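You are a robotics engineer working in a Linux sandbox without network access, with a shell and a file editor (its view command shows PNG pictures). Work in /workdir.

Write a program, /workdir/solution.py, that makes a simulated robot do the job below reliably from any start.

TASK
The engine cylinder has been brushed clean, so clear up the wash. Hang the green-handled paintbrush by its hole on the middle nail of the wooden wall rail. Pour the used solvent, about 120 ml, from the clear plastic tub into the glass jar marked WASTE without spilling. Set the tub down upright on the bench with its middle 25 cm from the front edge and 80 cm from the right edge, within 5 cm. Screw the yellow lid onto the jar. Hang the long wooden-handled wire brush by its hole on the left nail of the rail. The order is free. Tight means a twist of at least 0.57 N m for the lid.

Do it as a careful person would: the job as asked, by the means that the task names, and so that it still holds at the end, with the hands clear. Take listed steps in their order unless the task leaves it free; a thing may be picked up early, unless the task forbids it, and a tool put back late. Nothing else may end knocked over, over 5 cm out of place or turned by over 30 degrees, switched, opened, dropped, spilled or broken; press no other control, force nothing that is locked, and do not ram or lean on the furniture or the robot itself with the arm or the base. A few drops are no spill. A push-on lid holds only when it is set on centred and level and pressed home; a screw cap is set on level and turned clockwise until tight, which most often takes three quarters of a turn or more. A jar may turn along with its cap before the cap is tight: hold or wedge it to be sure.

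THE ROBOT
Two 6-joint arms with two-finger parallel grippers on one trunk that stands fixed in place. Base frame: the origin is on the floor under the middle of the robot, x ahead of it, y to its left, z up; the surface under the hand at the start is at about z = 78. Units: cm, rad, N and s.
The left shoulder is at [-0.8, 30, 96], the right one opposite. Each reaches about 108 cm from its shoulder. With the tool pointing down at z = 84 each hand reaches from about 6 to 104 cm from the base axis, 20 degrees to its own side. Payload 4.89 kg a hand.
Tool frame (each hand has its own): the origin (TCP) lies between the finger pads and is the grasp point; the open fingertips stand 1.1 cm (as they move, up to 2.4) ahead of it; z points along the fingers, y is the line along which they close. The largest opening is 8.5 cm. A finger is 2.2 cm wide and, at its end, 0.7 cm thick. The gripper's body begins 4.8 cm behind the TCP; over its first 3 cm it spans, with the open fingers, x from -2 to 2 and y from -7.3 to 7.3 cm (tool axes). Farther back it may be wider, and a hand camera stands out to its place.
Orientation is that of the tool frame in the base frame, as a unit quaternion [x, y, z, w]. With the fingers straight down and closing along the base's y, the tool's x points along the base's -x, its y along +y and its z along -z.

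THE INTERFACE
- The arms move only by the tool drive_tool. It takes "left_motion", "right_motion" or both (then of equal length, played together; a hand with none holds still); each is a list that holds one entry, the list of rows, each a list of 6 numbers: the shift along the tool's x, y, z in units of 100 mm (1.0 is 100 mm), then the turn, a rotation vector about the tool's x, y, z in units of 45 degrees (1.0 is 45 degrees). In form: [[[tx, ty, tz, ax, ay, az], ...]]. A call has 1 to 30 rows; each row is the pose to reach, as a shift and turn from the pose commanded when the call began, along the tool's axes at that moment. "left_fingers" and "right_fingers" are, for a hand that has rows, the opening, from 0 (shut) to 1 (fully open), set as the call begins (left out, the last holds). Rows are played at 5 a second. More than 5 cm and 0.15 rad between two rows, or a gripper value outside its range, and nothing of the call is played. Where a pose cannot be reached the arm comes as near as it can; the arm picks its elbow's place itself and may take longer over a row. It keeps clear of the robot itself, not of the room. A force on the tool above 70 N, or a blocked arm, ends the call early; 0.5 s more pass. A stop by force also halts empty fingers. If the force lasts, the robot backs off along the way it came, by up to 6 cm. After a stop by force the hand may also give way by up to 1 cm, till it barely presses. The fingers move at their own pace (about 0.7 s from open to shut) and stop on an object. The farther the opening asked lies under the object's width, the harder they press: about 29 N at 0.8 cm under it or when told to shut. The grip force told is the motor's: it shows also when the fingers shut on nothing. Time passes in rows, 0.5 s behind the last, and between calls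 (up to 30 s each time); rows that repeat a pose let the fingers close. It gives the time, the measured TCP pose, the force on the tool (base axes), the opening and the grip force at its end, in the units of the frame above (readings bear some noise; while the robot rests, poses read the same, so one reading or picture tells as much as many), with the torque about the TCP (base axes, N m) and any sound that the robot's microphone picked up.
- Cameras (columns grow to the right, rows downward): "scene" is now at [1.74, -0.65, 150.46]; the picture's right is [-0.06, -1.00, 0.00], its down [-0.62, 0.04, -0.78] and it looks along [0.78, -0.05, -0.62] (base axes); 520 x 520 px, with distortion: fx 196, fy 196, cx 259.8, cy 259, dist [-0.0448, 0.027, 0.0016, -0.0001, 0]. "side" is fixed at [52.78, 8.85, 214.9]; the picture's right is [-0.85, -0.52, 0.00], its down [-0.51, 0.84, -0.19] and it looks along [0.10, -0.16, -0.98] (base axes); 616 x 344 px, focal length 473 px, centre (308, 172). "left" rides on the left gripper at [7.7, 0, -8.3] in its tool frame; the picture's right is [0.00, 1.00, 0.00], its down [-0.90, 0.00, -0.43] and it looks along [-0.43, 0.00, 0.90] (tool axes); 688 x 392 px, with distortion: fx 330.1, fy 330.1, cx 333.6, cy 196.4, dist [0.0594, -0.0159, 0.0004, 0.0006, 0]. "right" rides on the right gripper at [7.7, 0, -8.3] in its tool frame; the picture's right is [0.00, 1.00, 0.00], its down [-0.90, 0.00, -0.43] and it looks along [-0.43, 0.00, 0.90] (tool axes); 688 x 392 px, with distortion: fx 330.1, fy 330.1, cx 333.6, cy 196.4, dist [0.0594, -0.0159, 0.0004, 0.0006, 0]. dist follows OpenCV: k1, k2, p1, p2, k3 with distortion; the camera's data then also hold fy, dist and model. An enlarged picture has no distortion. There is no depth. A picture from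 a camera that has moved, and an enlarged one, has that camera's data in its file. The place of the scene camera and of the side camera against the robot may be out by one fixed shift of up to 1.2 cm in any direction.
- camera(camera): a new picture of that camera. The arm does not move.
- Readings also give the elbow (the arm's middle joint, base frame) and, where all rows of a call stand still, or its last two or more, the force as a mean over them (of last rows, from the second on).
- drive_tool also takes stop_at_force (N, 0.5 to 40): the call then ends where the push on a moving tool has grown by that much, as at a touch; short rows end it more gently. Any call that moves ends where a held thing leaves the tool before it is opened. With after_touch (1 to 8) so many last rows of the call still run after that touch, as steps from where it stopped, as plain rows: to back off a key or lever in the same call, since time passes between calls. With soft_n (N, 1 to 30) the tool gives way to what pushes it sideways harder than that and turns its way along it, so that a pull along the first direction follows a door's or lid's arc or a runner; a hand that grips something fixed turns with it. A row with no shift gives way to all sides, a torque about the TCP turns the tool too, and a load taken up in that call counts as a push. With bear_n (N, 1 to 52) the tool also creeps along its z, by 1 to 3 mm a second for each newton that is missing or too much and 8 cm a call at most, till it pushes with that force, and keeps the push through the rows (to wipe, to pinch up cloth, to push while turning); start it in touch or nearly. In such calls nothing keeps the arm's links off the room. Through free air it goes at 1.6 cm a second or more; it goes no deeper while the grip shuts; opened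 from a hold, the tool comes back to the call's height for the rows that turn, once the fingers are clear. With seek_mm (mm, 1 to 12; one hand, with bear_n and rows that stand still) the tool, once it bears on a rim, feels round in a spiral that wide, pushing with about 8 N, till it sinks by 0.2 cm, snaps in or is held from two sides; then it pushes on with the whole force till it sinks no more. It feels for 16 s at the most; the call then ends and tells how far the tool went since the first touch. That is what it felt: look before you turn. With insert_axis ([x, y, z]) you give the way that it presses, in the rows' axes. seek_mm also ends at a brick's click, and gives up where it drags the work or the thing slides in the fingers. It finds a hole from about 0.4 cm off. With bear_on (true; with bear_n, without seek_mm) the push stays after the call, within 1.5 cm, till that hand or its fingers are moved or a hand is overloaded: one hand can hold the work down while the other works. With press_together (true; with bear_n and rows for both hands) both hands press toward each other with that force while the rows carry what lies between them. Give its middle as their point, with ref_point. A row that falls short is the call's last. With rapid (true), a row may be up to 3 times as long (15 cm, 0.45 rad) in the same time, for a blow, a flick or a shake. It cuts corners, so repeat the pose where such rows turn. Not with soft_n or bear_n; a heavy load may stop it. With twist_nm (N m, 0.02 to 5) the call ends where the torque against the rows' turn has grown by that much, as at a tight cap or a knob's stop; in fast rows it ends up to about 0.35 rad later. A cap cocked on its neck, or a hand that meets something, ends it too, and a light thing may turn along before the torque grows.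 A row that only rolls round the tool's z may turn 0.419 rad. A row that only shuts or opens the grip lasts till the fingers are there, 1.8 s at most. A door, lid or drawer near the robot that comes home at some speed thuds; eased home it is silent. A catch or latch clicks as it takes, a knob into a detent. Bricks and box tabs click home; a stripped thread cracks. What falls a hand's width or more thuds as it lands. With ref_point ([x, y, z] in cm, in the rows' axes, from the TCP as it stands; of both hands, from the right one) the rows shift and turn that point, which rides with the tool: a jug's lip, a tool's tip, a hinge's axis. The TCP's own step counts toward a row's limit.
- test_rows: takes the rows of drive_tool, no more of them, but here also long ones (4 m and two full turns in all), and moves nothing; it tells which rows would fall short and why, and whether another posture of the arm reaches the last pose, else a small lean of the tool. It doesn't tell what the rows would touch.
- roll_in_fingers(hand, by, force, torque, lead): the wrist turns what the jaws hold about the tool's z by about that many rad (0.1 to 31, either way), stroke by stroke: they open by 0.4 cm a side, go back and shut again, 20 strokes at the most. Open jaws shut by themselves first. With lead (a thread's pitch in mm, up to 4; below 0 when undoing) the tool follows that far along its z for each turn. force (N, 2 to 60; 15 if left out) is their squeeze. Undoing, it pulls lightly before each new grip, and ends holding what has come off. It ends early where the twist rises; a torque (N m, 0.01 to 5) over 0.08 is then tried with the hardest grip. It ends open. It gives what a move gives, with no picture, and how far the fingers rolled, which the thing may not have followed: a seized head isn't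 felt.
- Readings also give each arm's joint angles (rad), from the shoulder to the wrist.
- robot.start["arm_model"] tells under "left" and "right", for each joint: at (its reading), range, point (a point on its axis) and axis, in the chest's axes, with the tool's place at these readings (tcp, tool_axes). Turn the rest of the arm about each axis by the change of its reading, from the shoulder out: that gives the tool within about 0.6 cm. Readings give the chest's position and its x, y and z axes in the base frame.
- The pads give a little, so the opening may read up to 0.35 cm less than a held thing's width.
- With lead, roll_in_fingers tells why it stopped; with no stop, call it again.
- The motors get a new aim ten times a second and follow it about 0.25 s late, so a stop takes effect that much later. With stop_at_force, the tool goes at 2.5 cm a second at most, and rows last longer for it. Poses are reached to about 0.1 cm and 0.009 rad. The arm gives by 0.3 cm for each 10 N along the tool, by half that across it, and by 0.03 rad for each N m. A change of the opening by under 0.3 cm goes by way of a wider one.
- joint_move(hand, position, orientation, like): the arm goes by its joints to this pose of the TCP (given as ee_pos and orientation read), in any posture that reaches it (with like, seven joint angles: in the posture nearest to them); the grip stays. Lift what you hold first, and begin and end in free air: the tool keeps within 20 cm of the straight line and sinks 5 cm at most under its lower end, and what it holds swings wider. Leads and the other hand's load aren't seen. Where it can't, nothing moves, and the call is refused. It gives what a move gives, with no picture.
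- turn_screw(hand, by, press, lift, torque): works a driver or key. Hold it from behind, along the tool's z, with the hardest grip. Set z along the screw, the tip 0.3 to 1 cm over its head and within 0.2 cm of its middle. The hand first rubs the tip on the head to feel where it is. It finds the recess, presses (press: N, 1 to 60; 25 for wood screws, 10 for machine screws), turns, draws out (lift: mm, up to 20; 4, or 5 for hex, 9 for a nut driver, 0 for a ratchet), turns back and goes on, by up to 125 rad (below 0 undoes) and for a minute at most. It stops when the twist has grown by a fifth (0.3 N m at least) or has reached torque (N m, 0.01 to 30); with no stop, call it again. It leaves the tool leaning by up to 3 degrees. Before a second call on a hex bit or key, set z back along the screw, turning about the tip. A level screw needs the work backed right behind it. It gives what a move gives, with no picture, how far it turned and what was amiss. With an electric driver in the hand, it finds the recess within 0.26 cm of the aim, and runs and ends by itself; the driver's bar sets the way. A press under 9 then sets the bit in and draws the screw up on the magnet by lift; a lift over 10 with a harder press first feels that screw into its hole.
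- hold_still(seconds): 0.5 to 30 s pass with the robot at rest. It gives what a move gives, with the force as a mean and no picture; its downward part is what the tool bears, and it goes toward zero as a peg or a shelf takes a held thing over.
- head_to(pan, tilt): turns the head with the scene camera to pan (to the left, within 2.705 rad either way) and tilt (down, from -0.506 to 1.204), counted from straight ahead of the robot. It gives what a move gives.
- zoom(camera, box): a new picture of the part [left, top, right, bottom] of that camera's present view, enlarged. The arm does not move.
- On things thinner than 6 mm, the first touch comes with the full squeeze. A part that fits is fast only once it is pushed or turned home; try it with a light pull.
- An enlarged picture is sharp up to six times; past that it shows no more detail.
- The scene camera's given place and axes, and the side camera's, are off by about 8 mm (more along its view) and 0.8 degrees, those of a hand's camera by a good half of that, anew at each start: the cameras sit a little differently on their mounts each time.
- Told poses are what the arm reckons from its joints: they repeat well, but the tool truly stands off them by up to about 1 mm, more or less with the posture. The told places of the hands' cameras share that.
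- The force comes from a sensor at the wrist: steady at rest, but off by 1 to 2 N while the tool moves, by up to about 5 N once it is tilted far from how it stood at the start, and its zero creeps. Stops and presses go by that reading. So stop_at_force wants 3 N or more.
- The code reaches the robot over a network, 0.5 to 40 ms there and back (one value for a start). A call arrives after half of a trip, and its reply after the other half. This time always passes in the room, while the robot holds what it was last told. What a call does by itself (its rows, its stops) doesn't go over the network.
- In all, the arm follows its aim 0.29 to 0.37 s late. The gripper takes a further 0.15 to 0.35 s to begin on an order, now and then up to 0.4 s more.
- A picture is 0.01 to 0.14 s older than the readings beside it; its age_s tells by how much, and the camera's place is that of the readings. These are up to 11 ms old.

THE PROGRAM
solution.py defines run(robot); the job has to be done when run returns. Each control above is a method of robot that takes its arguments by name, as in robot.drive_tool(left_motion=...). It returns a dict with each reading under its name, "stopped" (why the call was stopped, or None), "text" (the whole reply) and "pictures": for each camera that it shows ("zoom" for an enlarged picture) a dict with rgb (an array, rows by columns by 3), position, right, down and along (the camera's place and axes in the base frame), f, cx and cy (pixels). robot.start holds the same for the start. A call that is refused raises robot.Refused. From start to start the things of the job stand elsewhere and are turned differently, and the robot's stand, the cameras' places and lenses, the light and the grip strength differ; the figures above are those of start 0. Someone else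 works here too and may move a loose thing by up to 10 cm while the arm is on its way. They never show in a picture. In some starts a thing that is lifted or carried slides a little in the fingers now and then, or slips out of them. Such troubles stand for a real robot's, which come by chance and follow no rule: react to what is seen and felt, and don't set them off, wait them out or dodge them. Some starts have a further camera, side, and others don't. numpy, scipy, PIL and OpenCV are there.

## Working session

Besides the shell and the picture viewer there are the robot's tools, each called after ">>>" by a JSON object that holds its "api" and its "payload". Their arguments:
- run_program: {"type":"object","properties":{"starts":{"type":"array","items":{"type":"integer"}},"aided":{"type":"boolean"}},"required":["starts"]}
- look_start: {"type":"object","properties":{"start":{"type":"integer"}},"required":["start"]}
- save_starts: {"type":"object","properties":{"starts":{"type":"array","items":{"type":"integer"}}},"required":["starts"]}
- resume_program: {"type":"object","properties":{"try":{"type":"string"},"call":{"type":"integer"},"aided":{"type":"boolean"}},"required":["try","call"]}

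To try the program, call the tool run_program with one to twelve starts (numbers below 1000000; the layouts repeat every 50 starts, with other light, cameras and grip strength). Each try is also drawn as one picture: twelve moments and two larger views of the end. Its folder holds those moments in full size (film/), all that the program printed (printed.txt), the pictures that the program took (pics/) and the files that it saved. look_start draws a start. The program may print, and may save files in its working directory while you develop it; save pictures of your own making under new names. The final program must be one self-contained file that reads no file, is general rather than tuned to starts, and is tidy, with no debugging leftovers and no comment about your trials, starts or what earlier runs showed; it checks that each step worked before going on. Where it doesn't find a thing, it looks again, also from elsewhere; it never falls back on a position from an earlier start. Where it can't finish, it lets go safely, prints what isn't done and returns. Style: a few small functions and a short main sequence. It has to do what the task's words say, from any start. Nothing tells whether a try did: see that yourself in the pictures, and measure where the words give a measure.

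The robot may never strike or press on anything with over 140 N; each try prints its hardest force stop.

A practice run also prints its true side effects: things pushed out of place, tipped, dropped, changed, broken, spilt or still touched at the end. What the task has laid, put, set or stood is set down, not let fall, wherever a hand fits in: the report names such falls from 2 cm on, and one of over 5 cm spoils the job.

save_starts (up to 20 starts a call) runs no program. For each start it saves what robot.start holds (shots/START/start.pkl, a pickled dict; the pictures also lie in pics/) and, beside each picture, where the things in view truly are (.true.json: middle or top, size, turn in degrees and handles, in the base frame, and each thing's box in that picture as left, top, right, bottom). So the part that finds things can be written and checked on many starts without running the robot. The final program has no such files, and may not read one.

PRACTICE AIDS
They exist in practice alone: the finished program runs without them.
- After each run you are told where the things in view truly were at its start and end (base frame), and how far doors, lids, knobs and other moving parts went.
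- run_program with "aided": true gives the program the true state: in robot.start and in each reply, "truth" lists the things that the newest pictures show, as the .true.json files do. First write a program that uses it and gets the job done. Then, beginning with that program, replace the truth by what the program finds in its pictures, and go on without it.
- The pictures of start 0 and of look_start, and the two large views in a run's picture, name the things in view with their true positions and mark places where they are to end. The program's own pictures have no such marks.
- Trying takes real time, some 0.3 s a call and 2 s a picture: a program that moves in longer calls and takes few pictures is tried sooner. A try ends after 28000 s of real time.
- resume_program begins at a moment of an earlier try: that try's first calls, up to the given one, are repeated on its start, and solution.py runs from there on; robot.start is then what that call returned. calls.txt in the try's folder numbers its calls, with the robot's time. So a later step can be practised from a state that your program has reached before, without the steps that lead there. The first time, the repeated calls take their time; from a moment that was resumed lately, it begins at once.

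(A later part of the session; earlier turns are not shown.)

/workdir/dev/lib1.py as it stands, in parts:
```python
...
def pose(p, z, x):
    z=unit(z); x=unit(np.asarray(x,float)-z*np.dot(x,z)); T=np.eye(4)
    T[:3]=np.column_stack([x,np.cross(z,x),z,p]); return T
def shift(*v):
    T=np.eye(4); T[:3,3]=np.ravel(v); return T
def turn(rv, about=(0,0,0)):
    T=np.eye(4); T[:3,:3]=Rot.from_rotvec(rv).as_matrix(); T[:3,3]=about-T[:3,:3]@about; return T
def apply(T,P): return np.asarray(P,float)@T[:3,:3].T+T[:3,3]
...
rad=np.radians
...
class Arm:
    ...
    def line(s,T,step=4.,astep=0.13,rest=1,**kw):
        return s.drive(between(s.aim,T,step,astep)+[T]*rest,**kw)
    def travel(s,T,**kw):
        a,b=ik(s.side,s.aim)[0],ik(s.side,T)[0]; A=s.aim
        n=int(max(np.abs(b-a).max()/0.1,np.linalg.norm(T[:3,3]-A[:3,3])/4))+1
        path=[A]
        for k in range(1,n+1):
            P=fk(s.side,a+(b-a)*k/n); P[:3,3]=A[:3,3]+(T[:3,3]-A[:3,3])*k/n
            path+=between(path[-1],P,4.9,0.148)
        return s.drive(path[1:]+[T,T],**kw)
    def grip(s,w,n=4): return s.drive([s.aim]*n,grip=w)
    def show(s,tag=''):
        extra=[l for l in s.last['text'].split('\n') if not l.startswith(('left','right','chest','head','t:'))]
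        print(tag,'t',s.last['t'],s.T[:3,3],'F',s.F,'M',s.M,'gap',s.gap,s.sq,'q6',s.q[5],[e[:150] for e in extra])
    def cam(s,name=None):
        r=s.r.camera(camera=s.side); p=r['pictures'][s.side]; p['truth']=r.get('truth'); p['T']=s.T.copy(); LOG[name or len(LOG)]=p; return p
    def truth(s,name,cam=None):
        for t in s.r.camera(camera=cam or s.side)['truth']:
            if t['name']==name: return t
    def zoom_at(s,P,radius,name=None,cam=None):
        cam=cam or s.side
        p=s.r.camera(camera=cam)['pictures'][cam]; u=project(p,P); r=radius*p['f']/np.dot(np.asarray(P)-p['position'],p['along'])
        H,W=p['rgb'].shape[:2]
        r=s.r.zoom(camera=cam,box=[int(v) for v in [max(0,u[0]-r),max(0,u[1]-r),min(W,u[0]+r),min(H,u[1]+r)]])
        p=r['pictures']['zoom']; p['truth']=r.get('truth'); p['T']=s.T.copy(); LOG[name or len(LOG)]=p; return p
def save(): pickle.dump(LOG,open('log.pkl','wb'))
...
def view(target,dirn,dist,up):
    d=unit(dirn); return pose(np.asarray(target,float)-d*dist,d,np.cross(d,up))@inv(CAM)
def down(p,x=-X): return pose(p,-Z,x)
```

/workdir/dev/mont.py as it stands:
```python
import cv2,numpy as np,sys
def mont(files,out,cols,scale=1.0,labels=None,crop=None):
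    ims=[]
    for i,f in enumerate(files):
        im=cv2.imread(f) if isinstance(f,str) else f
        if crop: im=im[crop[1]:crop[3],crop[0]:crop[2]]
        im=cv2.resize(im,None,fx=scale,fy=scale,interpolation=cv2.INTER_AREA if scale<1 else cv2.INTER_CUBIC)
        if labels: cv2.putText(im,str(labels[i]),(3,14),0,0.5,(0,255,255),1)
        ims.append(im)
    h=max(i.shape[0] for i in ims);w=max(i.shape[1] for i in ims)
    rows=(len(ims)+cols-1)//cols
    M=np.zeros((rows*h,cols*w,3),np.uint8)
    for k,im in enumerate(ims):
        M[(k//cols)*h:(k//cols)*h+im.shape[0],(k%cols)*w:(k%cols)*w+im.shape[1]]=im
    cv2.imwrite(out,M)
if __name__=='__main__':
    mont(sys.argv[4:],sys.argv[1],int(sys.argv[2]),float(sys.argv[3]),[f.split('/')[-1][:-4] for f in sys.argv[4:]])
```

>>> {"api": "run_program", "payload": {"starts": [0], "aided": true}}

```text
start 0: the program ran to its end; ended at 75 s after 69 calls; force stops 0; side effects: brush is still touched; wire brush is still touched; picture: runs/014_start0/film.png
truly, at the start (base frame, cm): pale bristled brush middle [79.3, -27.4, 84.1], turned 54.0 degrees; middle nail top [99.5, -7.0, 130.4], turned -90.0 degrees; wash tub middle [84.7, -27.8, 80.7], turned -144.0 degrees; waste jar middle [56.9, -25.2, 84.9], turned 166.0 degrees; wash bench top [62.2, -5.0, 78.0], turned -90.0 degrees; wire brush middle [67.6, 16.3, 80.0], turned 94.0 degrees; left nail top [99.5, 4.0, 130.4], turned -90.0 degrees
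truly, at the end (base frame, cm): pale bristled brush middle [68.0, -40.2, 124.7], turned -114.0 degrees; middle nail top [99.5, -7.0, 130.4], turned -90.0 degrees; wash tub middle [84.7, -27.8, 80.7], turned -144.0 degrees; waste jar middle [56.9, -25.2, 84.9], turned 166.0 degrees; wash bench top [62.2, -5.0, 78.0], turned -90.0 degrees; wire brush middle [93.1, 9.2, 120.2], turned 117.0 degrees; left nail top [99.5, 4.0, 130.4], turned -90.0 degrees; lid middle [95.0, -58.0, 99.3], turned -105.0 degrees; piston middle [91.1, 17.0, 81.9], turned -82.0 degrees
down t 12.0 [ 78.92 -27.93  86.08] F [ 0.5 -0.5  0.3] M [0.08 0.05 0.01] gap 2.95 0.0 q6 -0.897 []
grip t 13.8 [ 78.92 -27.93  86.09] F [ 0.6 -0.2  0.2] M [0.03 0.09 0.  ] gap 1.44 29.0 q6 -0.897 []
{'name': 'pale bristled brush', 'centre': [79.3, -27.4, 84.1], 'size': [18.9, 4.2, 1.2], 'yaw': 54.0, 'tilt': 1, 'foot_top_z': [83.4, 84.7]}
up t 16.1 [ 78.92 -27.96  89.07] F [ 0.6 -0.4 -0.8] M [0.06 0.08 0.  ] gap 1.44 28.4 q6 -0.897 []
{'name': 'pale bristled brush', 'centre': [79.3, -27.4, 87.1], 'size': [18.9, 4.2, 1.2], 'yaw': 54.0, 'tilt': 1, 'foot_top_z': [86.4, 87.7]}
hole [ 6.64 -0.    2.86]
pre t 29.9 [ 91.11  -9.98 125.63] F [-2.7  1.3  2.8] M [-0.14  0.38 -0.13] gap 1.44 28.9 q6 2.726 []
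[ 91.12  -9.87 125.61] [ 91.12  -9.9  125.63] [91.12, -9.9, 125.63] [ 83.38  -6.96 133.36] L [37.96, 49.99, 124.91] [ 30.36  49.91 133.13]
[ 91.12  -9.83 125.61] [ 91.12  -9.9  125.63] [91.12, -9.9, 125.63] [ 83.38  -6.96 133.36] L [37.96, 49.99, 124.91] [ 30.36  49.91 133.13]
[ 91.12  -9.79 125.61] [ 91.11  -9.8  125.59] [91.11, -9.8, 125.59] [ 83.38  -6.85 133.36] L [37.96, 49.99, 124.91] [ 30.36  49.91 133.13]
[ 91.12  -9.83 125.61] [ 91.11  -9.89 125.6 ] [91.11, -9.89, 125.6] [ 83.36  -6.98 133.38] L [37.96, 49.99, 124.91] [ 30.36  49.91 133.13]
[ 91.12  -9.87 125.61] [ 91.11  -9.89 125.6 ] [91.11, -9.89, 125.6] [ 83.36  -6.98 133.37] L [37.96, 49.99, 124.91] [ 30.36  49.91 133.13]
[ 91.12  -9.91 125.61] [ 91.11  -9.89 125.6 ] [91.11, -9.89, 125.59] [ 83.36  -6.98 133.37] L [37.96, 49.99, 124.91] [ 30.36  49.91 133.13]
down t 62.0 [67.95 11.25 82.41] F [0.  0.4 0.6] M [-0.05 -0.01  0.01] gap 5.04 0.1 q6 1.862 []
grip t 64.0 [67.95 11.25 82.42] F [0.2 0.  0.2] M [-0.01  0.04  0.02] gap 2.04 28.9 q6 1.868 []
{'name': 'wire brush', 'centre': [67.6, 16.3, 80.0], 'size': [26.6, 3.0, 4.0], 'yaw': 94.0, 'tilt': 0, 'foot_top_z': [78.0, 82.0], 'handles': [[68.1, 8.7, 81.3]]}
up t 66.3 [67.97 11.24 85.38] F [ 0.  0. -2.] M [-0.11 -0.02 -0.01] gap 2.04 28.6 q6 1.866 []
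{'name': 'wire brush', 'centre': [67.6, 16.3, 82.9], 'size': [26.6, 3.0, 4.0], 'yaw': 94.0, 'tilt': 0, 'foot_top_z': [80.9, 85.0], 'handles': [[68.1, 8.7, 84.3]]}
hole [ 7.07 -0.    1.86]
pre t 75.2 [ 91.85   7.05 125.19] F [2.9 4.5 0.8] M [-0.14  0.25 -0.71] gap 2.04 28.5 q6 2.749 []
```

```bash
cd /workdir/dev; python3 -c "
from mont import *; import pickle
L=pickle.load(open('../runs/014_start0/log.pkl','rb'))
K=[1,2,3,4,7,11,13,14,15]
mont([L[k]['rgb'][...,::-1] for k in K],'/tmp/a.png',3,0.75,K)"
```

```text
(no output)
```

View /tmp/a.png

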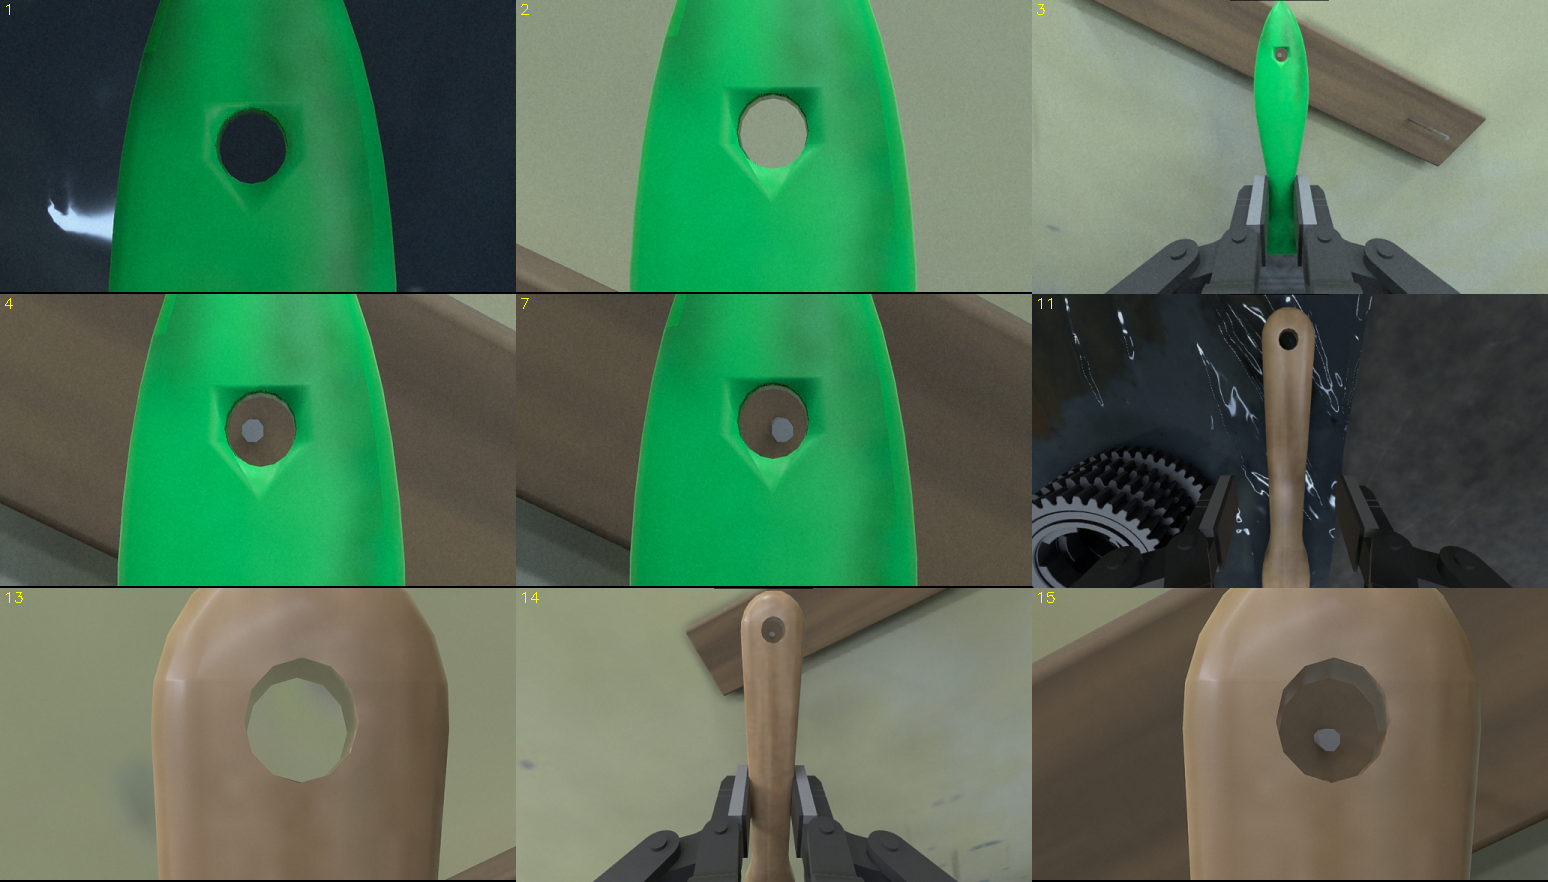

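```bash
cd /workdir/dev; cat > e9.py <<'E'
def run(robot):
    R=Arm(robot,'right'); L=Arm(robot,'left')
    nd=np.array([np.cos(rad(10)),0,-np.sin(rad(10))]); h=np.array([6.66,0,2.71])
    R.line(shift(nd*2)@R.aim,step=0.5,rest=3); R.zoom_at(apply(R.T,h),1.2)
    R.line(shift(nd*3.6)@R.aim,step=0.2,stop_at_force=4); R.show('in'); R.zoom_at(apply(R.T,h),1.2)
    R.grip(5); R.cam(); R.line(shift(-3,0,0)@R.aim,step=0.3); R.line(shift(-15,0,0)@R.aim,rest=8); R.cam(); print(R.truth('pale bristled brush'))
    R.travel(down([70,-30,110]))
    R.travel(view([85,-28,83.5],-Z,25,-X)); t=R.truth('wash tub'); R.cam(); print(t)
    save()
E
cat lib1.py e9.py > ../solution.py
```

```text
(no output)
```

>>> {"api": "resume_program", "payload": {"try": "013_start0", "call": 24, "aided": true}}

```text
start 0: the program ran to its end; ended at 56 s after 16 calls; force stops 0; side effects: none; picture: runs/015_start0/film.png
truly, at the start (base frame, cm): pale bristled brush middle [79.3, -27.4, 84.1], turned 54.0 degrees; middle nail top [99.5, -7.0, 130.4], turned -90.0 degrees; wash tub middle [84.7, -27.8, 80.7], turned -144.0 degrees; waste jar middle [56.9, -25.2, 84.9], turned 166.0 degrees; wash bench top [62.2, -5.0, 78.0], turned -90.0 degrees; wire brush middle [67.6, 16.3, 80.0], turned 94.0 degrees; left nail top [99.5, 4.0, 130.4], turned -90.0 degrees
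truly, at the end (base frame, cm): pale bristled brush middle [99.6, -7.1, 122.8], turned -176.0 degrees; middle nail top [99.5, -7.0, 130.4], turned -90.0 degrees; wash tub middle [85.2, -28.1, 80.7], turned -143.0 degrees; waste jar middle [56.9, -25.2, 84.9], turned 166.0 degrees; wash bench top [62.2, -5.0, 78.0], turned -90.0 degrees; wire brush middle [67.6, 16.3, 80.0], turned 94.0 degrees; left nail top [99.5, 4.0, 130.4], turned -90.0 degrees; gear axle middle [93.3, -36.8, 84.8], turned -90.0 degrees; rusty flat bar middle [76.8, -24.0, 78.5], turned -152.0 degrees; cluster gear middle [93.3, -36.8, 82.3], turned -90.0 degrees; cylinder barrel middle [82.1, -11.4, 84.3], turned -90.0 degrees; lid middle [95.0, -58.0, 99.3], turned -105.0 degrees; sponge middle [80.0, -55.0, 79.6]; solvent bottle middle [95.0, -58.0, 88.9], turned -105.0 degrees; empty oil can middle [82.0, -65.0, 87.3], turned 10.0 degrees
in t 38.2 [ 96.77  -9.91 124.58] F [-3.3  1.7  2.7] M [-0.16  0.36 -0.18] gap 1.44 28.8 q6 2.728 []
{'name': 'pale bristled brush', 'centre': [99.7, -6.2, 122.8], 'size': [18.9, 4.2, 1.2], 'yaw': 106.0, 'tilt': 88, 'foot_top_z': [113.2, 132.5]}
{'name': 'wash tub', 'centre': [85.2, -28.1, 80.7], 'size': [15.0, 10.2, 5.5], 'yaw': -143.0, 'tilt': 0, 'foot_top_z': [78.0, 83.5]}
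```

```bash
cd /workdir/dev; tail -1 ../runs/015_start0/calls.txt; cat > e10.py <<'E'
def run(robot):
    R=Arm(robot,'right'); L=Arm(robot,'left')
    def tub():
        t=R.truth('wash tub'); print('   ',t['centre'],t['yaw'],t['tilt'],t['foot_top_z']); return shift(*t['centre'][:2],83.5)@turn(Z*rad(t['yaw']+180))
    B=tub()
    for depth,lean in ((3.0,0),(1.5,0),(3.0,-8)):
        G=B@pose([-7.2,0,0],-Z,-Y)@turn(X*rad(lean))@shift(0,0,depth-2.4)
        R.travel(shift(0,0,7)@G,grip=3); R.line(G,step=0.4,stop_at_force=5); R.show('down')
        R.grip(0); R.show('grip'); tub(); R.line(shift(0,0,3)@G,step=0.4,rest=4); R.show('up'); tub(); R.cam()
        R.zoom_at(B[:3,3],12,cam='scene') if 0 else None
        R.line(G,step=0.4,stop_at_force=5); R.grip(3); R.line(shift(0,0,8)@G,step=1); B=tub()
    save()
E
cat lib1.py e10.py > ../solution.py
```

```text
40 55.9 s camera
```

>>> {"api": "resume_program", "payload": {"try": "015_start0", "call": 40, "aided": true}}

```text
start 0: the program ran to its end; ended at 113 s after 34 calls; force stops 0; side effects: none; picture: runs/016_start0/film.png
truly, at the start (base frame, cm): pale bristled brush middle [79.3, -27.4, 84.1], turned 54.0 degrees; middle nail top [99.5, -7.0, 130.4], turned -90.0 degrees; wash tub middle [84.7, -27.8, 80.7], turned -144.0 degrees; waste jar middle [56.9, -25.2, 84.9], turned 166.0 degrees; wash bench top [62.2, -5.0, 78.0], turned -90.0 degrees; wire brush middle [67.6, 16.3, 80.0], turned 94.0 degrees; left nail top [99.5, 4.0, 130.4], turned -90.0 degrees
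truly, at the end (base frame, cm): pale bristled brush middle [99.6, -7.1, 122.8], turned -176.0 degrees; middle nail top [99.5, -7.0, 130.4], turned -90.0 degrees; wash tub middle [85.2, -28.2, 80.7], turned -143.0 degrees; waste jar middle [56.9, -25.2, 84.9], turned 166.0 degrees; wash bench top [62.2, -5.0, 78.0], turned -90.0 degrees; wire brush middle [67.6, 16.3, 80.0], turned 94.0 degrees; left nail top [99.5, 4.0, 130.4], turned -90.0 degrees; rusty flat bar middle [76.8, -24.0, 78.5], turned -152.0 degrees; gear axle middle [93.3, -36.8, 84.8], turned -90.0 degrees; cluster gear middle [93.3, -36.8, 82.3], turned -90.0 degrees; cylinder barrel middle [82.1, -11.4, 84.3], turned -90.0 degrees; sponge middle [80.0, -55.0, 79.6]; solvent bottle middle [95.0, -58.0, 88.9], turned -105.0 degrees; empty oil can middle [82.0, -65.0, 87.3], turned 10.0 degrees; lid middle [42.0, -30.0, 78.7], turned -90.0 degrees; rag middle [60.7, -65.2, 78.3], its own corners [[49.7, -55.2, 78.3], [50.5, -75.6, 78.3], [71.1, -74.8, 78.3], [70.3, -54.4, 78.4]], 100% lying open
    [85.2, -28.1, 80.7] -143.0 0 [78.0, 83.5]
down t 66.0 [ 79.47 -32.44  82.86] F [0. 0. 0.] M [ 0.   -0.01  0.01] gap 3.0 0.0 q6 -2.269 []
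grip t 68.0 [ 79.61 -32.37  83.17] F [0.  0.6 3.9] M [ 0.49 -0.61  0.03] gap 0.43 26.0 q6 -2.274 []
    [85.3, -28.0, 80.9] -143.0 1 [78.0, 83.8]
up t 71.1 [ 79.46 -32.46  85.89] F [ 0.1  0.2 -2.3] M [-0.11  0.11  0.01] gap 0.29 24.4 q6 -2.269 []
    [85.0, -28.2, 82.9] -143.0 7 [79.3, 86.6]
    [85.3, -28.0, 80.7] -143.0 0 [78.0, 83.5]
down t 83.3 [ 79.55 -32.36  84.3 ] F [ 0.3 -0.3  0. ] M [0.03 0.04 0.02] gap 3.0 0.2 q6 -2.267 []
grip t 85.4 [ 79.59 -32.35  84.35] F [ 0.7 -0.2  1.2] M [ 0.27 -0.23  0.01] gap 0.43 26.1 q6 -2.269 []
    [85.4, -28.0, 80.8] -143.0 0 [78.0, 83.6]
up t 88.5 [ 79.56 -32.38  87.32] F [-0.3 -0.3 -2.1] M [-0.04  0.06  0.  ] gap 0.29 24.5 q6 -2.265 []
    [85.1, -28.2, 82.8] -143.0 8 [79.1, 86.6]
    [85.3, -28.0, 80.7] -143.0 0 [78.0, 83.5]
down t 101.4 [ 79.49 -32.41  82.81] F [ 0.5 -0.4  0.2] M [0.07 0.04 0.  ] gap 3.0 0.1 q6 -2.232 []
grip t 103.4 [ 79.57 -32.41  83.12] F [1.  0.4 3.5] M [ 0.5  -0.49  0.02] gap 0.92 29.1 q6 -2.239 []
    [85.2, -28.1, 80.9] -143.0 1 [78.0, 83.8]
up t 106.5 [ 79.51 -32.41  85.92] F [ 0.7 -0.2  2. ] M [ 0.32 -0.2   0.02] gap 0.32 24.1 q6 -2.236 []
    [84.8, -28.4, 82.3] -143.0 13 [77.9, 86.7]
    [85.2, -28.2, 80.7] -143.0 0 [78.0, 83.5]
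```

```bash
cd /workdir; ls; ls dev runs; cat dev/lib1.py
```

```text
dev
pics
runs
shots
solution.py
start0
dev:
cal.py
e1.py
e10.py
e2.py
e3.py
e4.py
e5.py
e6.py
e7.py
e8.py
e9.py
lib0.py
lib1.py
mont.py
ortho.py
reach.py
tab.py

runs:
002_start1
005_start0
006_start0
007_start0
008_start0
009_start0
010_start0
011_start0
012_start1
012_start22
012_start28
012_start3
012_start34
012_start41
013_start0
014_start0
015_start0
016_start0
import numpy as np, cv2, pickle
from scipy.spatial.transform import Rotation as Rot
np.set_printoptions(precision=2,suppress=True,linewidth=200)
X, Y, Z = np.eye(3)
def unit(v):
    v=np.asarray(v,float); return v/np.linalg.norm(v,axis=-1,keepdims=True)
def pose(p, z, x):
    z=unit(z); x=unit(np.asarray(x,float)-z*np.dot(x,z)); T=np.eye(4)
    T[:3]=np.column_stack([x,np.cross(z,x),z,p]); return T
def shift(*v):
    T=np.eye(4); T[:3,3]=np.ravel(v); return T
def turn(rv, about=(0,0,0)):
    T=np.eye(4); T[:3,:3]=Rot.from_rotvec(rv).as_matrix(); T[:3,3]=about-T[:3,:3]@about; return T
def apply(T,P): return np.asarray(P,float)@T[:3,:3].T+T[:3,3]
inv=np.linalg.inv
def rotvec(T): return Rot.from_matrix(T[:3,:3]).as_rotvec()
def heading(a): return np.array([np.cos(a),np.sin(a),0.])
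rad=np.radians
UPPER,FORE,OFF,WRIST,HAND=42.5,39.2,13.4,10.,24.2
BASE=np.array([6,-42,96.])
LIM=np.array([[-2.96,2.96],[-1.65,1.95],[0.035,2.86],[-1.15,4.76],[-2.96,2.96],[-3.05,3.05]])
MIR=np.diag([1,-1,1,1.])
def ik(side,T,flip=1):
    if side=='left': T=MIR@T@MIR
    x,z=T[:3,0],T[:3,2]; c=T[:3,3]-HAND*z-BASE
    q1=np.arctan2(c[1],c[0])-np.arcsin(min(1,OFF/np.hypot(*c[:2])))
    e=heading(q1); n=np.cross(Z,e)
    q5=flip*np.arccos(z@n); u=flip*unit(np.cross(z,n))
    a,h=(c-WRIST*u)@e,(c-WRIST*u)[2]; d=np.hypot(a,h)
    q3=np.arccos(np.clip((d*d-UPPER**2-FORE**2)/(2*UPPER*FORE),-1,1))
    q2=np.arctan2(a,h)-np.arctan2(FORE*np.sin(q3),UPPER+FORE*np.cos(q3))
    q4=(q2+q3-np.arctan2(-u[2],u@e)+1.33)%(2*np.pi)-1.33
    q6=np.arctan2(x@np.cross(u,z),-x@u)
    return np.array([q1,q2,q3,q4,q5,q6]),UPPER+FORE-d
def fk(side,q):
    e=heading(q[0]); n=np.cross(Z,e); s=q[1]+q[2]-q[3]
    u=np.cos(s)*e-np.sin(s)*Z; z=np.cross(n,u)*np.sin(q[4])+n*np.cos(q[4])
    p=BASE+UPPER*(np.sin(q[1])*e+np.cos(q[1])*Z)+FORE*(np.sin(q[1]+q[2])*e+np.cos(q[1]+q[2])*Z)+OFF*n+WRIST*u+HAND*z
    T=pose(p,z,-u*np.cos(q[5])+np.cross(u,z)*np.sin(q[5]))
    return MIR@T@MIR if side=='left' else T
def between(A,B,step=4.,astep=0.13):
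    w=rotvec(inv(A)@B); d=B[:3,3]-A[:3,3]
    n=max(1,int(np.ceil(max(np.linalg.norm(d)/step,np.linalg.norm(w)/astep))))
    return [shift(d*k/n)@A@turn(w*k/n) for k in range(1,n+1)]
LOG={}
class Arm:
    def __init__(s,robot,side):
        s.r=robot; s.side=side; s.read(robot.start); s.aim=s.T.copy()
    def read(s,r):
        s.last=r; g=lambda k:r[s.side+'_'+k]
        s.T=shift(g('ee_pos'))@turn(Rot.from_quat(g('orientation')).as_rotvec())
        s.F=np.array(g('wrist_force')); s.M=np.array(g('moment')); s.gap=g('finger_gap'); s.sq=g('finger_force'); s.q=np.delete(g('joint angles'),2)
    def drive(s,path,grip=None,**kw):
        for i in range(0,len(path),30):
            D=[inv(s.aim)@T for T in path[i:i+30]]
            a={s.side+'_motion':[[[*(d[:3,3]/10),*(rotvec(d)/(np.pi/4))] for d in D]]}
            if grip is not None: a[s.side+'_fingers']=float(np.clip(grip/8.5,0,1))
            s.read(s.r.drive_tool(**a,**kw)); s.aim=path[i:i+30][-1]
            e=inv(s.aim)@s.T
            if s.last['stopped'] or 'bear_n' in kw or np.linalg.norm(e[:3,3])>0.8: s.aim=s.T.copy()
            if s.last['stopped']: break
        return s.last['stopped']
    def line(s,T,step=4.,astep=0.13,rest=1,**kw):
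        return s.drive(between(s.aim,T,step,astep)+[T]*rest,**kw)
    def travel(s,T,**kw):
        a,b=ik(s.side,s.aim)[0],ik(s.side,T)[0]; A=s.aim
        n=int(max(np.abs(b-a).max()/0.1,np.linalg.norm(T[:3,3]-A[:3,3])/4))+1
        path=[A]
        for k in range(1,n+1):
            P=fk(s.side,a+(b-a)*k/n); P[:3,3]=A[:3,3]+(T[:3,3]-A[:3,3])*k/n
            path+=between(path[-1],P,4.9,0.148)
        return s.drive(path[1:]+[T,T],**kw)
    def grip(s,w,n=4): return s.drive([s.aim]*n,grip=w)
    def show(s,tag=''):
        extra=[l for l in s.last['text'].split('\n') if not l.startswith(('left','right','chest','head','t:'))]
        print(tag,'t',s.last['t'],s.T[:3,3],'F',s.F,'M',s.M,'gap',s.gap,s.sq,'q6',s.q[5],[e[:150] for e in extra])
    def cam(s,name=None):
        r=s.r.camera(camera=s.side); p=r['pictures'][s.side]; p['truth']=r.get('truth'); p['T']=s.T.copy(); LOG[name or len(LOG)]=p; return p
    def truth(s,name,cam=None):
        for t in s.r.camera(camera=cam or s.side)['truth']:
            if t['name']==name: return t
    def zoom_at(s,P,radius,name=None,cam=None):
        cam=cam or s.side
        p=s.r.camera(camera=cam)['pictures'][cam]; u=project(p,P); r=radius*p['f']/np.dot(np.asarray(P)-p['position'],p['along'])
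        H,W=p['rgb'].shape[:2]
        r=s.r.zoom(camera=cam,box=[int(v) for v in [max(0,u[0]-r),max(0,u[1]-r),min(W,u[0]+r),min(H,u[1]+r)]])
        p=r['pictures']['zoom']; p['truth']=r.get('truth'); p['T']=s.T.copy(); LOG[name or len(LOG)]=p; return p
def save(): pickle.dump(LOG,open('log.pkl','wb'))
def project(c,P):
    P=np.asarray(P,float); d=P-c['position']
    x=d@c['right']/(d@c['along']); y=d@c['down']/(d@c['along'])
    if c.get('dist') is not None:
        k1,k2,p1,p2,k3=c['dist']; r=x*x+y*y; g=1+k1*r+k2*r*r+k3*r**3
        x,y=x*g+2*p1*x*y+p2*(r+2*x*x),y*g+p1*(r+2*y*y)+2*p2*x*y
    return np.stack([c['cx']+c['f']*x,c['cy']+c.get('fy',c['f'])*y],-1)
def ray(c,uv):
    uv=np.asarray(uv,float); sh=uv.shape[:-1]
    K=np.array([[c['f'],0,c['cx']],[0,c.get('fy',c['f']),c['cy']],[0,0,1.]])
    n=cv2.undistortPoints(uv.reshape(-1,1,2),K,np.asarray(c['dist'],float) if c.get('dist') is not None else None).reshape(*sh,2)
    return n[...,:1]*np.asarray(c['right'])+n[...,1:]*np.asarray(c['down'])+np.asarray(c['along'])
def onz(c,uv,z):
    d=ray(c,uv); return np.asarray(c['position'])+d*((z-c['position'][2])/d[...,2:])
CAM=pose([7.7,0,-8.3],[-0.43,0,0.9027],Y)
def view(target,dirn,dist,up):
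    d=unit(dirn); return pose(np.asarray(target,float)-d*dist,d,np.cross(d,up))@inv(CAM)
def down(p,x=-X): return pose(p,-Z,x)
```

```bash
cd /workdir; cat dev/e10.py; echo ------; cat dev/e9.py; echo -----; cat dev/cal.py; echo ----; cat dev/mont.py; echo ---; cat dev/ortho.py; echo ---; cat dev/tab.py
```

```text
def run(robot):
    R=Arm(robot,'right'); L=Arm(robot,'left')
    def tub():
        t=R.truth('wash tub'); print('   ',t['centre'],t['yaw'],t['tilt'],t['foot_top_z']); return shift(*t['centre'][:2],83.5)@turn(Z*rad(t['yaw']+180))
    B=tub()
    for depth,lean in ((3.0,0),(1.5,0),(3.0,-8)):
        G=B@pose([-7.2,0,0],-Z,-Y)@turn(X*rad(lean))@shift(0,0,depth-2.4)
        R.travel(shift(0,0,7)@G,grip=3); R.line(G,step=0.4,stop_at_force=5); R.show('down')
        R.grip(0); R.show('grip'); tub(); R.line(shift(0,0,3)@G,step=0.4,rest=4); R.show('up'); tub(); R.cam()
        R.zoom_at(B[:3,3],12,cam='scene') if 0 else None
        R.line(G,step=0.4,stop_at_force=5); R.grip(3); R.line(shift(0,0,8)@G,step=1); B=tub()
    save()
------
def run(robot):
    R=Arm(robot,'right'); L=Arm(robot,'left')
    nd=np.array([np.cos(rad(10)),0,-np.sin(rad(10))]); h=np.array([6.66,0,2.71])
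    R.line(shift(nd*2)@R.aim,step=0.5,rest=3); R.zoom_at(apply(R.T,h),1.2)
    R.line(shift(nd*3.6)@R.aim,step=0.2,stop_at_force=4); R.show('in'); R.zoom_at(apply(R.T,h),1.2)
    R.grip(5); R.cam(); R.line(shift(-3,0,0)@R.aim,step=0.3); R.line(shift(-15,0,0)@R.aim,rest=8); R.cam(); print(R.truth('pale bristled brush'))
    R.travel(down([70,-30,110]))
    R.travel(view([85,-28,83.5],-Z,25,-X)); t=R.truth('wash tub'); R.cam(); print(t)
    save()
-----
from lib1 import *
from mont import mont
from scipy.optimize import least_squares
def yellow(rgb):
    a=cv2.GaussianBlur(rgb.astype(np.float32),(0,0),1); return (np.minimum(a[...,0],a[...,1])-a[...,2])/(a.max(-1)+10)
def campose(c): return pose(c['position'],c['along'],c['right'])
def fix(c,d):
    C=campose(c)@shift(d[:3])@turn(d[3:]); return {**c,'position':C[:3,3],'right':C[:3,0],'down':C[:3,1],'along':C[:3,2]}
an=np.linspace(0,2*np.pi,120,endpoint=False); circ=np.c_[np.cos(an),np.sin(an),0*an]; dirs=circ[::5,:2]
S=[1,3,22,28,34,41]
for s in S:
    L=pickle.load(open(f'../runs/012_start{s}/log.pkl','rb'))
    for side in ('right','left'):
        V=[]
        for i in range(5):
            c=L[f'cal_{side}{i}']; m=(yellow(c['rgb'])>0.3).astype(np.uint8); m=cv2.morphologyEx(m,cv2.MORPH_OPEN,np.ones((9,9)))
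            k=max(cv2.findContours(m,0,1)[0],key=cv2.contourArea)[:,0]
            V.append((c,(k@dirs.T).max(0)))
        lid=[t for t in V[3][0]['truth'] if t['name']=='lid'][0]['centre']
        def res(p):
            P=np.vstack([circ*p[9]+p[6:9]+Z*h for h in (-0.7,0.65)])
            return np.concatenate([(project(fix(c,p[:6]),P)@dirs.T).max(0)-sup for c,sup in V]+[p[:3]/0.3*2,p[3:6]/0.005*2])
        r=least_squares(res,np.r_[np.zeros(6),lid,4.28],loss='soft_l1')
        print(s,side,r.x[:3],np.degrees(r.x[3:6]),'err',r.x[6:9]-lid,r.x[9].round(3),r.fun[:-6].reshape(5,-1).std(1))
print(inv(L['jar']['T'])@campose(L['jar']),inv(L['cal_right1']['T'])@campose(L['cal_right1']),L['cal_right1']['cx'])
ims=[]
for s in (1,22,34):
    L=pickle.load(open(f'../runs/012_start{s}/log.pkl','rb'))
    ims+=[L[k]['rgb'][...,::-1] for k in ('survey_l','survey_r','edge','paint','rail','nail')]
mont(ims,'/tmp/a.png',3,0.8)
----
import cv2,numpy as np,sys
def mont(files,out,cols,scale=1.0,labels=None,crop=None):
    ims=[]
    for i,f in enumerate(files):
        im=cv2.imread(f) if isinstance(f,str) else f
        if crop: im=im[crop[1]:crop[3],crop[0]:crop[2]]
        im=cv2.resize(im,None,fx=scale,fy=scale,interpolation=cv2.INTER_AREA if scale<1 else cv2.INTER_CUBIC)
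        if labels: cv2.putText(im,str(labels[i]),(3,14),0,0.5,(0,255,255),1)
        ims.append(im)
    h=max(i.shape[0] for i in ims);w=max(i.shape[1] for i in ims)
    rows=(len(ims)+cols-1)//cols
    M=np.zeros((rows*h,cols*w,3),np.uint8)
    for k,im in enumerate(ims):
        M[(k//cols)*h:(k//cols)*h+im.shape[0],(k%cols)*w:(k%cols)*w+im.shape[1]]=im
    cv2.imwrite(out,M)
if __name__=='__main__':
    mont(sys.argv[4:],sys.argv[1],int(sys.argv[2]),float(sys.argv[3]),[f.split('/')[-1][:-4] for f in sys.argv[4:]])
---
from lib1 import *
def ortho(c,T,w,h,s,grid=True):
    u,v=np.meshgrid(np.arange(-w*s,w*s+1)/s,-np.arange(-h*s,h*s+1)/s)
    uv=project(c,apply(T,np.stack([u,v,0*u],-1))).astype(np.float32)
    im=cv2.remap(c['rgb'][...,::-1].copy(),uv[...,0],uv[...,1],cv2.INTER_CUBIC)
    if grid:
      for i in range(-int(w),int(w)+1):
        cv2.putText(im,str(i),(int((i+w)*s)-4,10),0,0.35,(0,255,255),1)
        for j in range(-int(h),int(h)+1): cv2.circle(im,(int((i+w)*s),int((j+h)*s)),2 if i==0 or j==0 else 1,(0,0,255),-1)
    return im
if __name__=='__main__':
    L=pickle.load(open('../runs/005_start0/log.pkl','rb'))
    a=ortho(L['tub_top'],shift(79.3,-27.4,84.1)@turn(Z*rad(54)),14,3,50)
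    b=ortho(L['wb_top'],shift(67.6,16.3,81.4)@turn(Z*rad(94)),14,2,50)
    c=ortho(L['tub_top'],shift(84.7,-27.8,83.5)@turn(Z*rad(36)),14,7,50)
    cv2.imwrite('/tmp/a.png',np.vstack([a,b,c]))
    L=pickle.load(open('../runs/006_start0/log.pkl','rb'))
    def tri(obs):
        A=0;B=0
        for c,uv in obs:
            d=unit(ray(c,np.array(uv)/1.3)); M=np.eye(3)-np.outer(d,d); A=A+M; B=B+M@c['position']
        return np.linalg.solve(A,B)
    print('tip',tri([(L['nail_front'],(514,1266-1012)),(L['nail_side'],(1403-894,1388-1012))]))
    print('root',tri([(L['nail_front'],(452,1268-1012)),(L['nail_side'],(1349-894,1140-1012))]))
    print(L['nail_front']['f'],L['nail_front']['position'])
---
import json,glob,pickle
def truth(s):
    T={}
    for f in glob.glob(f'/workdir/shots/{s}/pics/*.true.json'):
        for t in json.load(open(f))['things']: T[t['name']]=t
    return T
if __name__=='__main__':
  names=set()
  for s in range(50):
    names|=set(truth(s))
  print(names)
  for n in sorted(names):
    print(n)
    for s in range(50):
        t=truth(s).get(n)
        if t: print('  ',s,t.get('centre',t.get('top')),t['size'],t['yaw'],t.get('tilt',''),t.get('foot_top_z',''),t.get('handles',''))
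```

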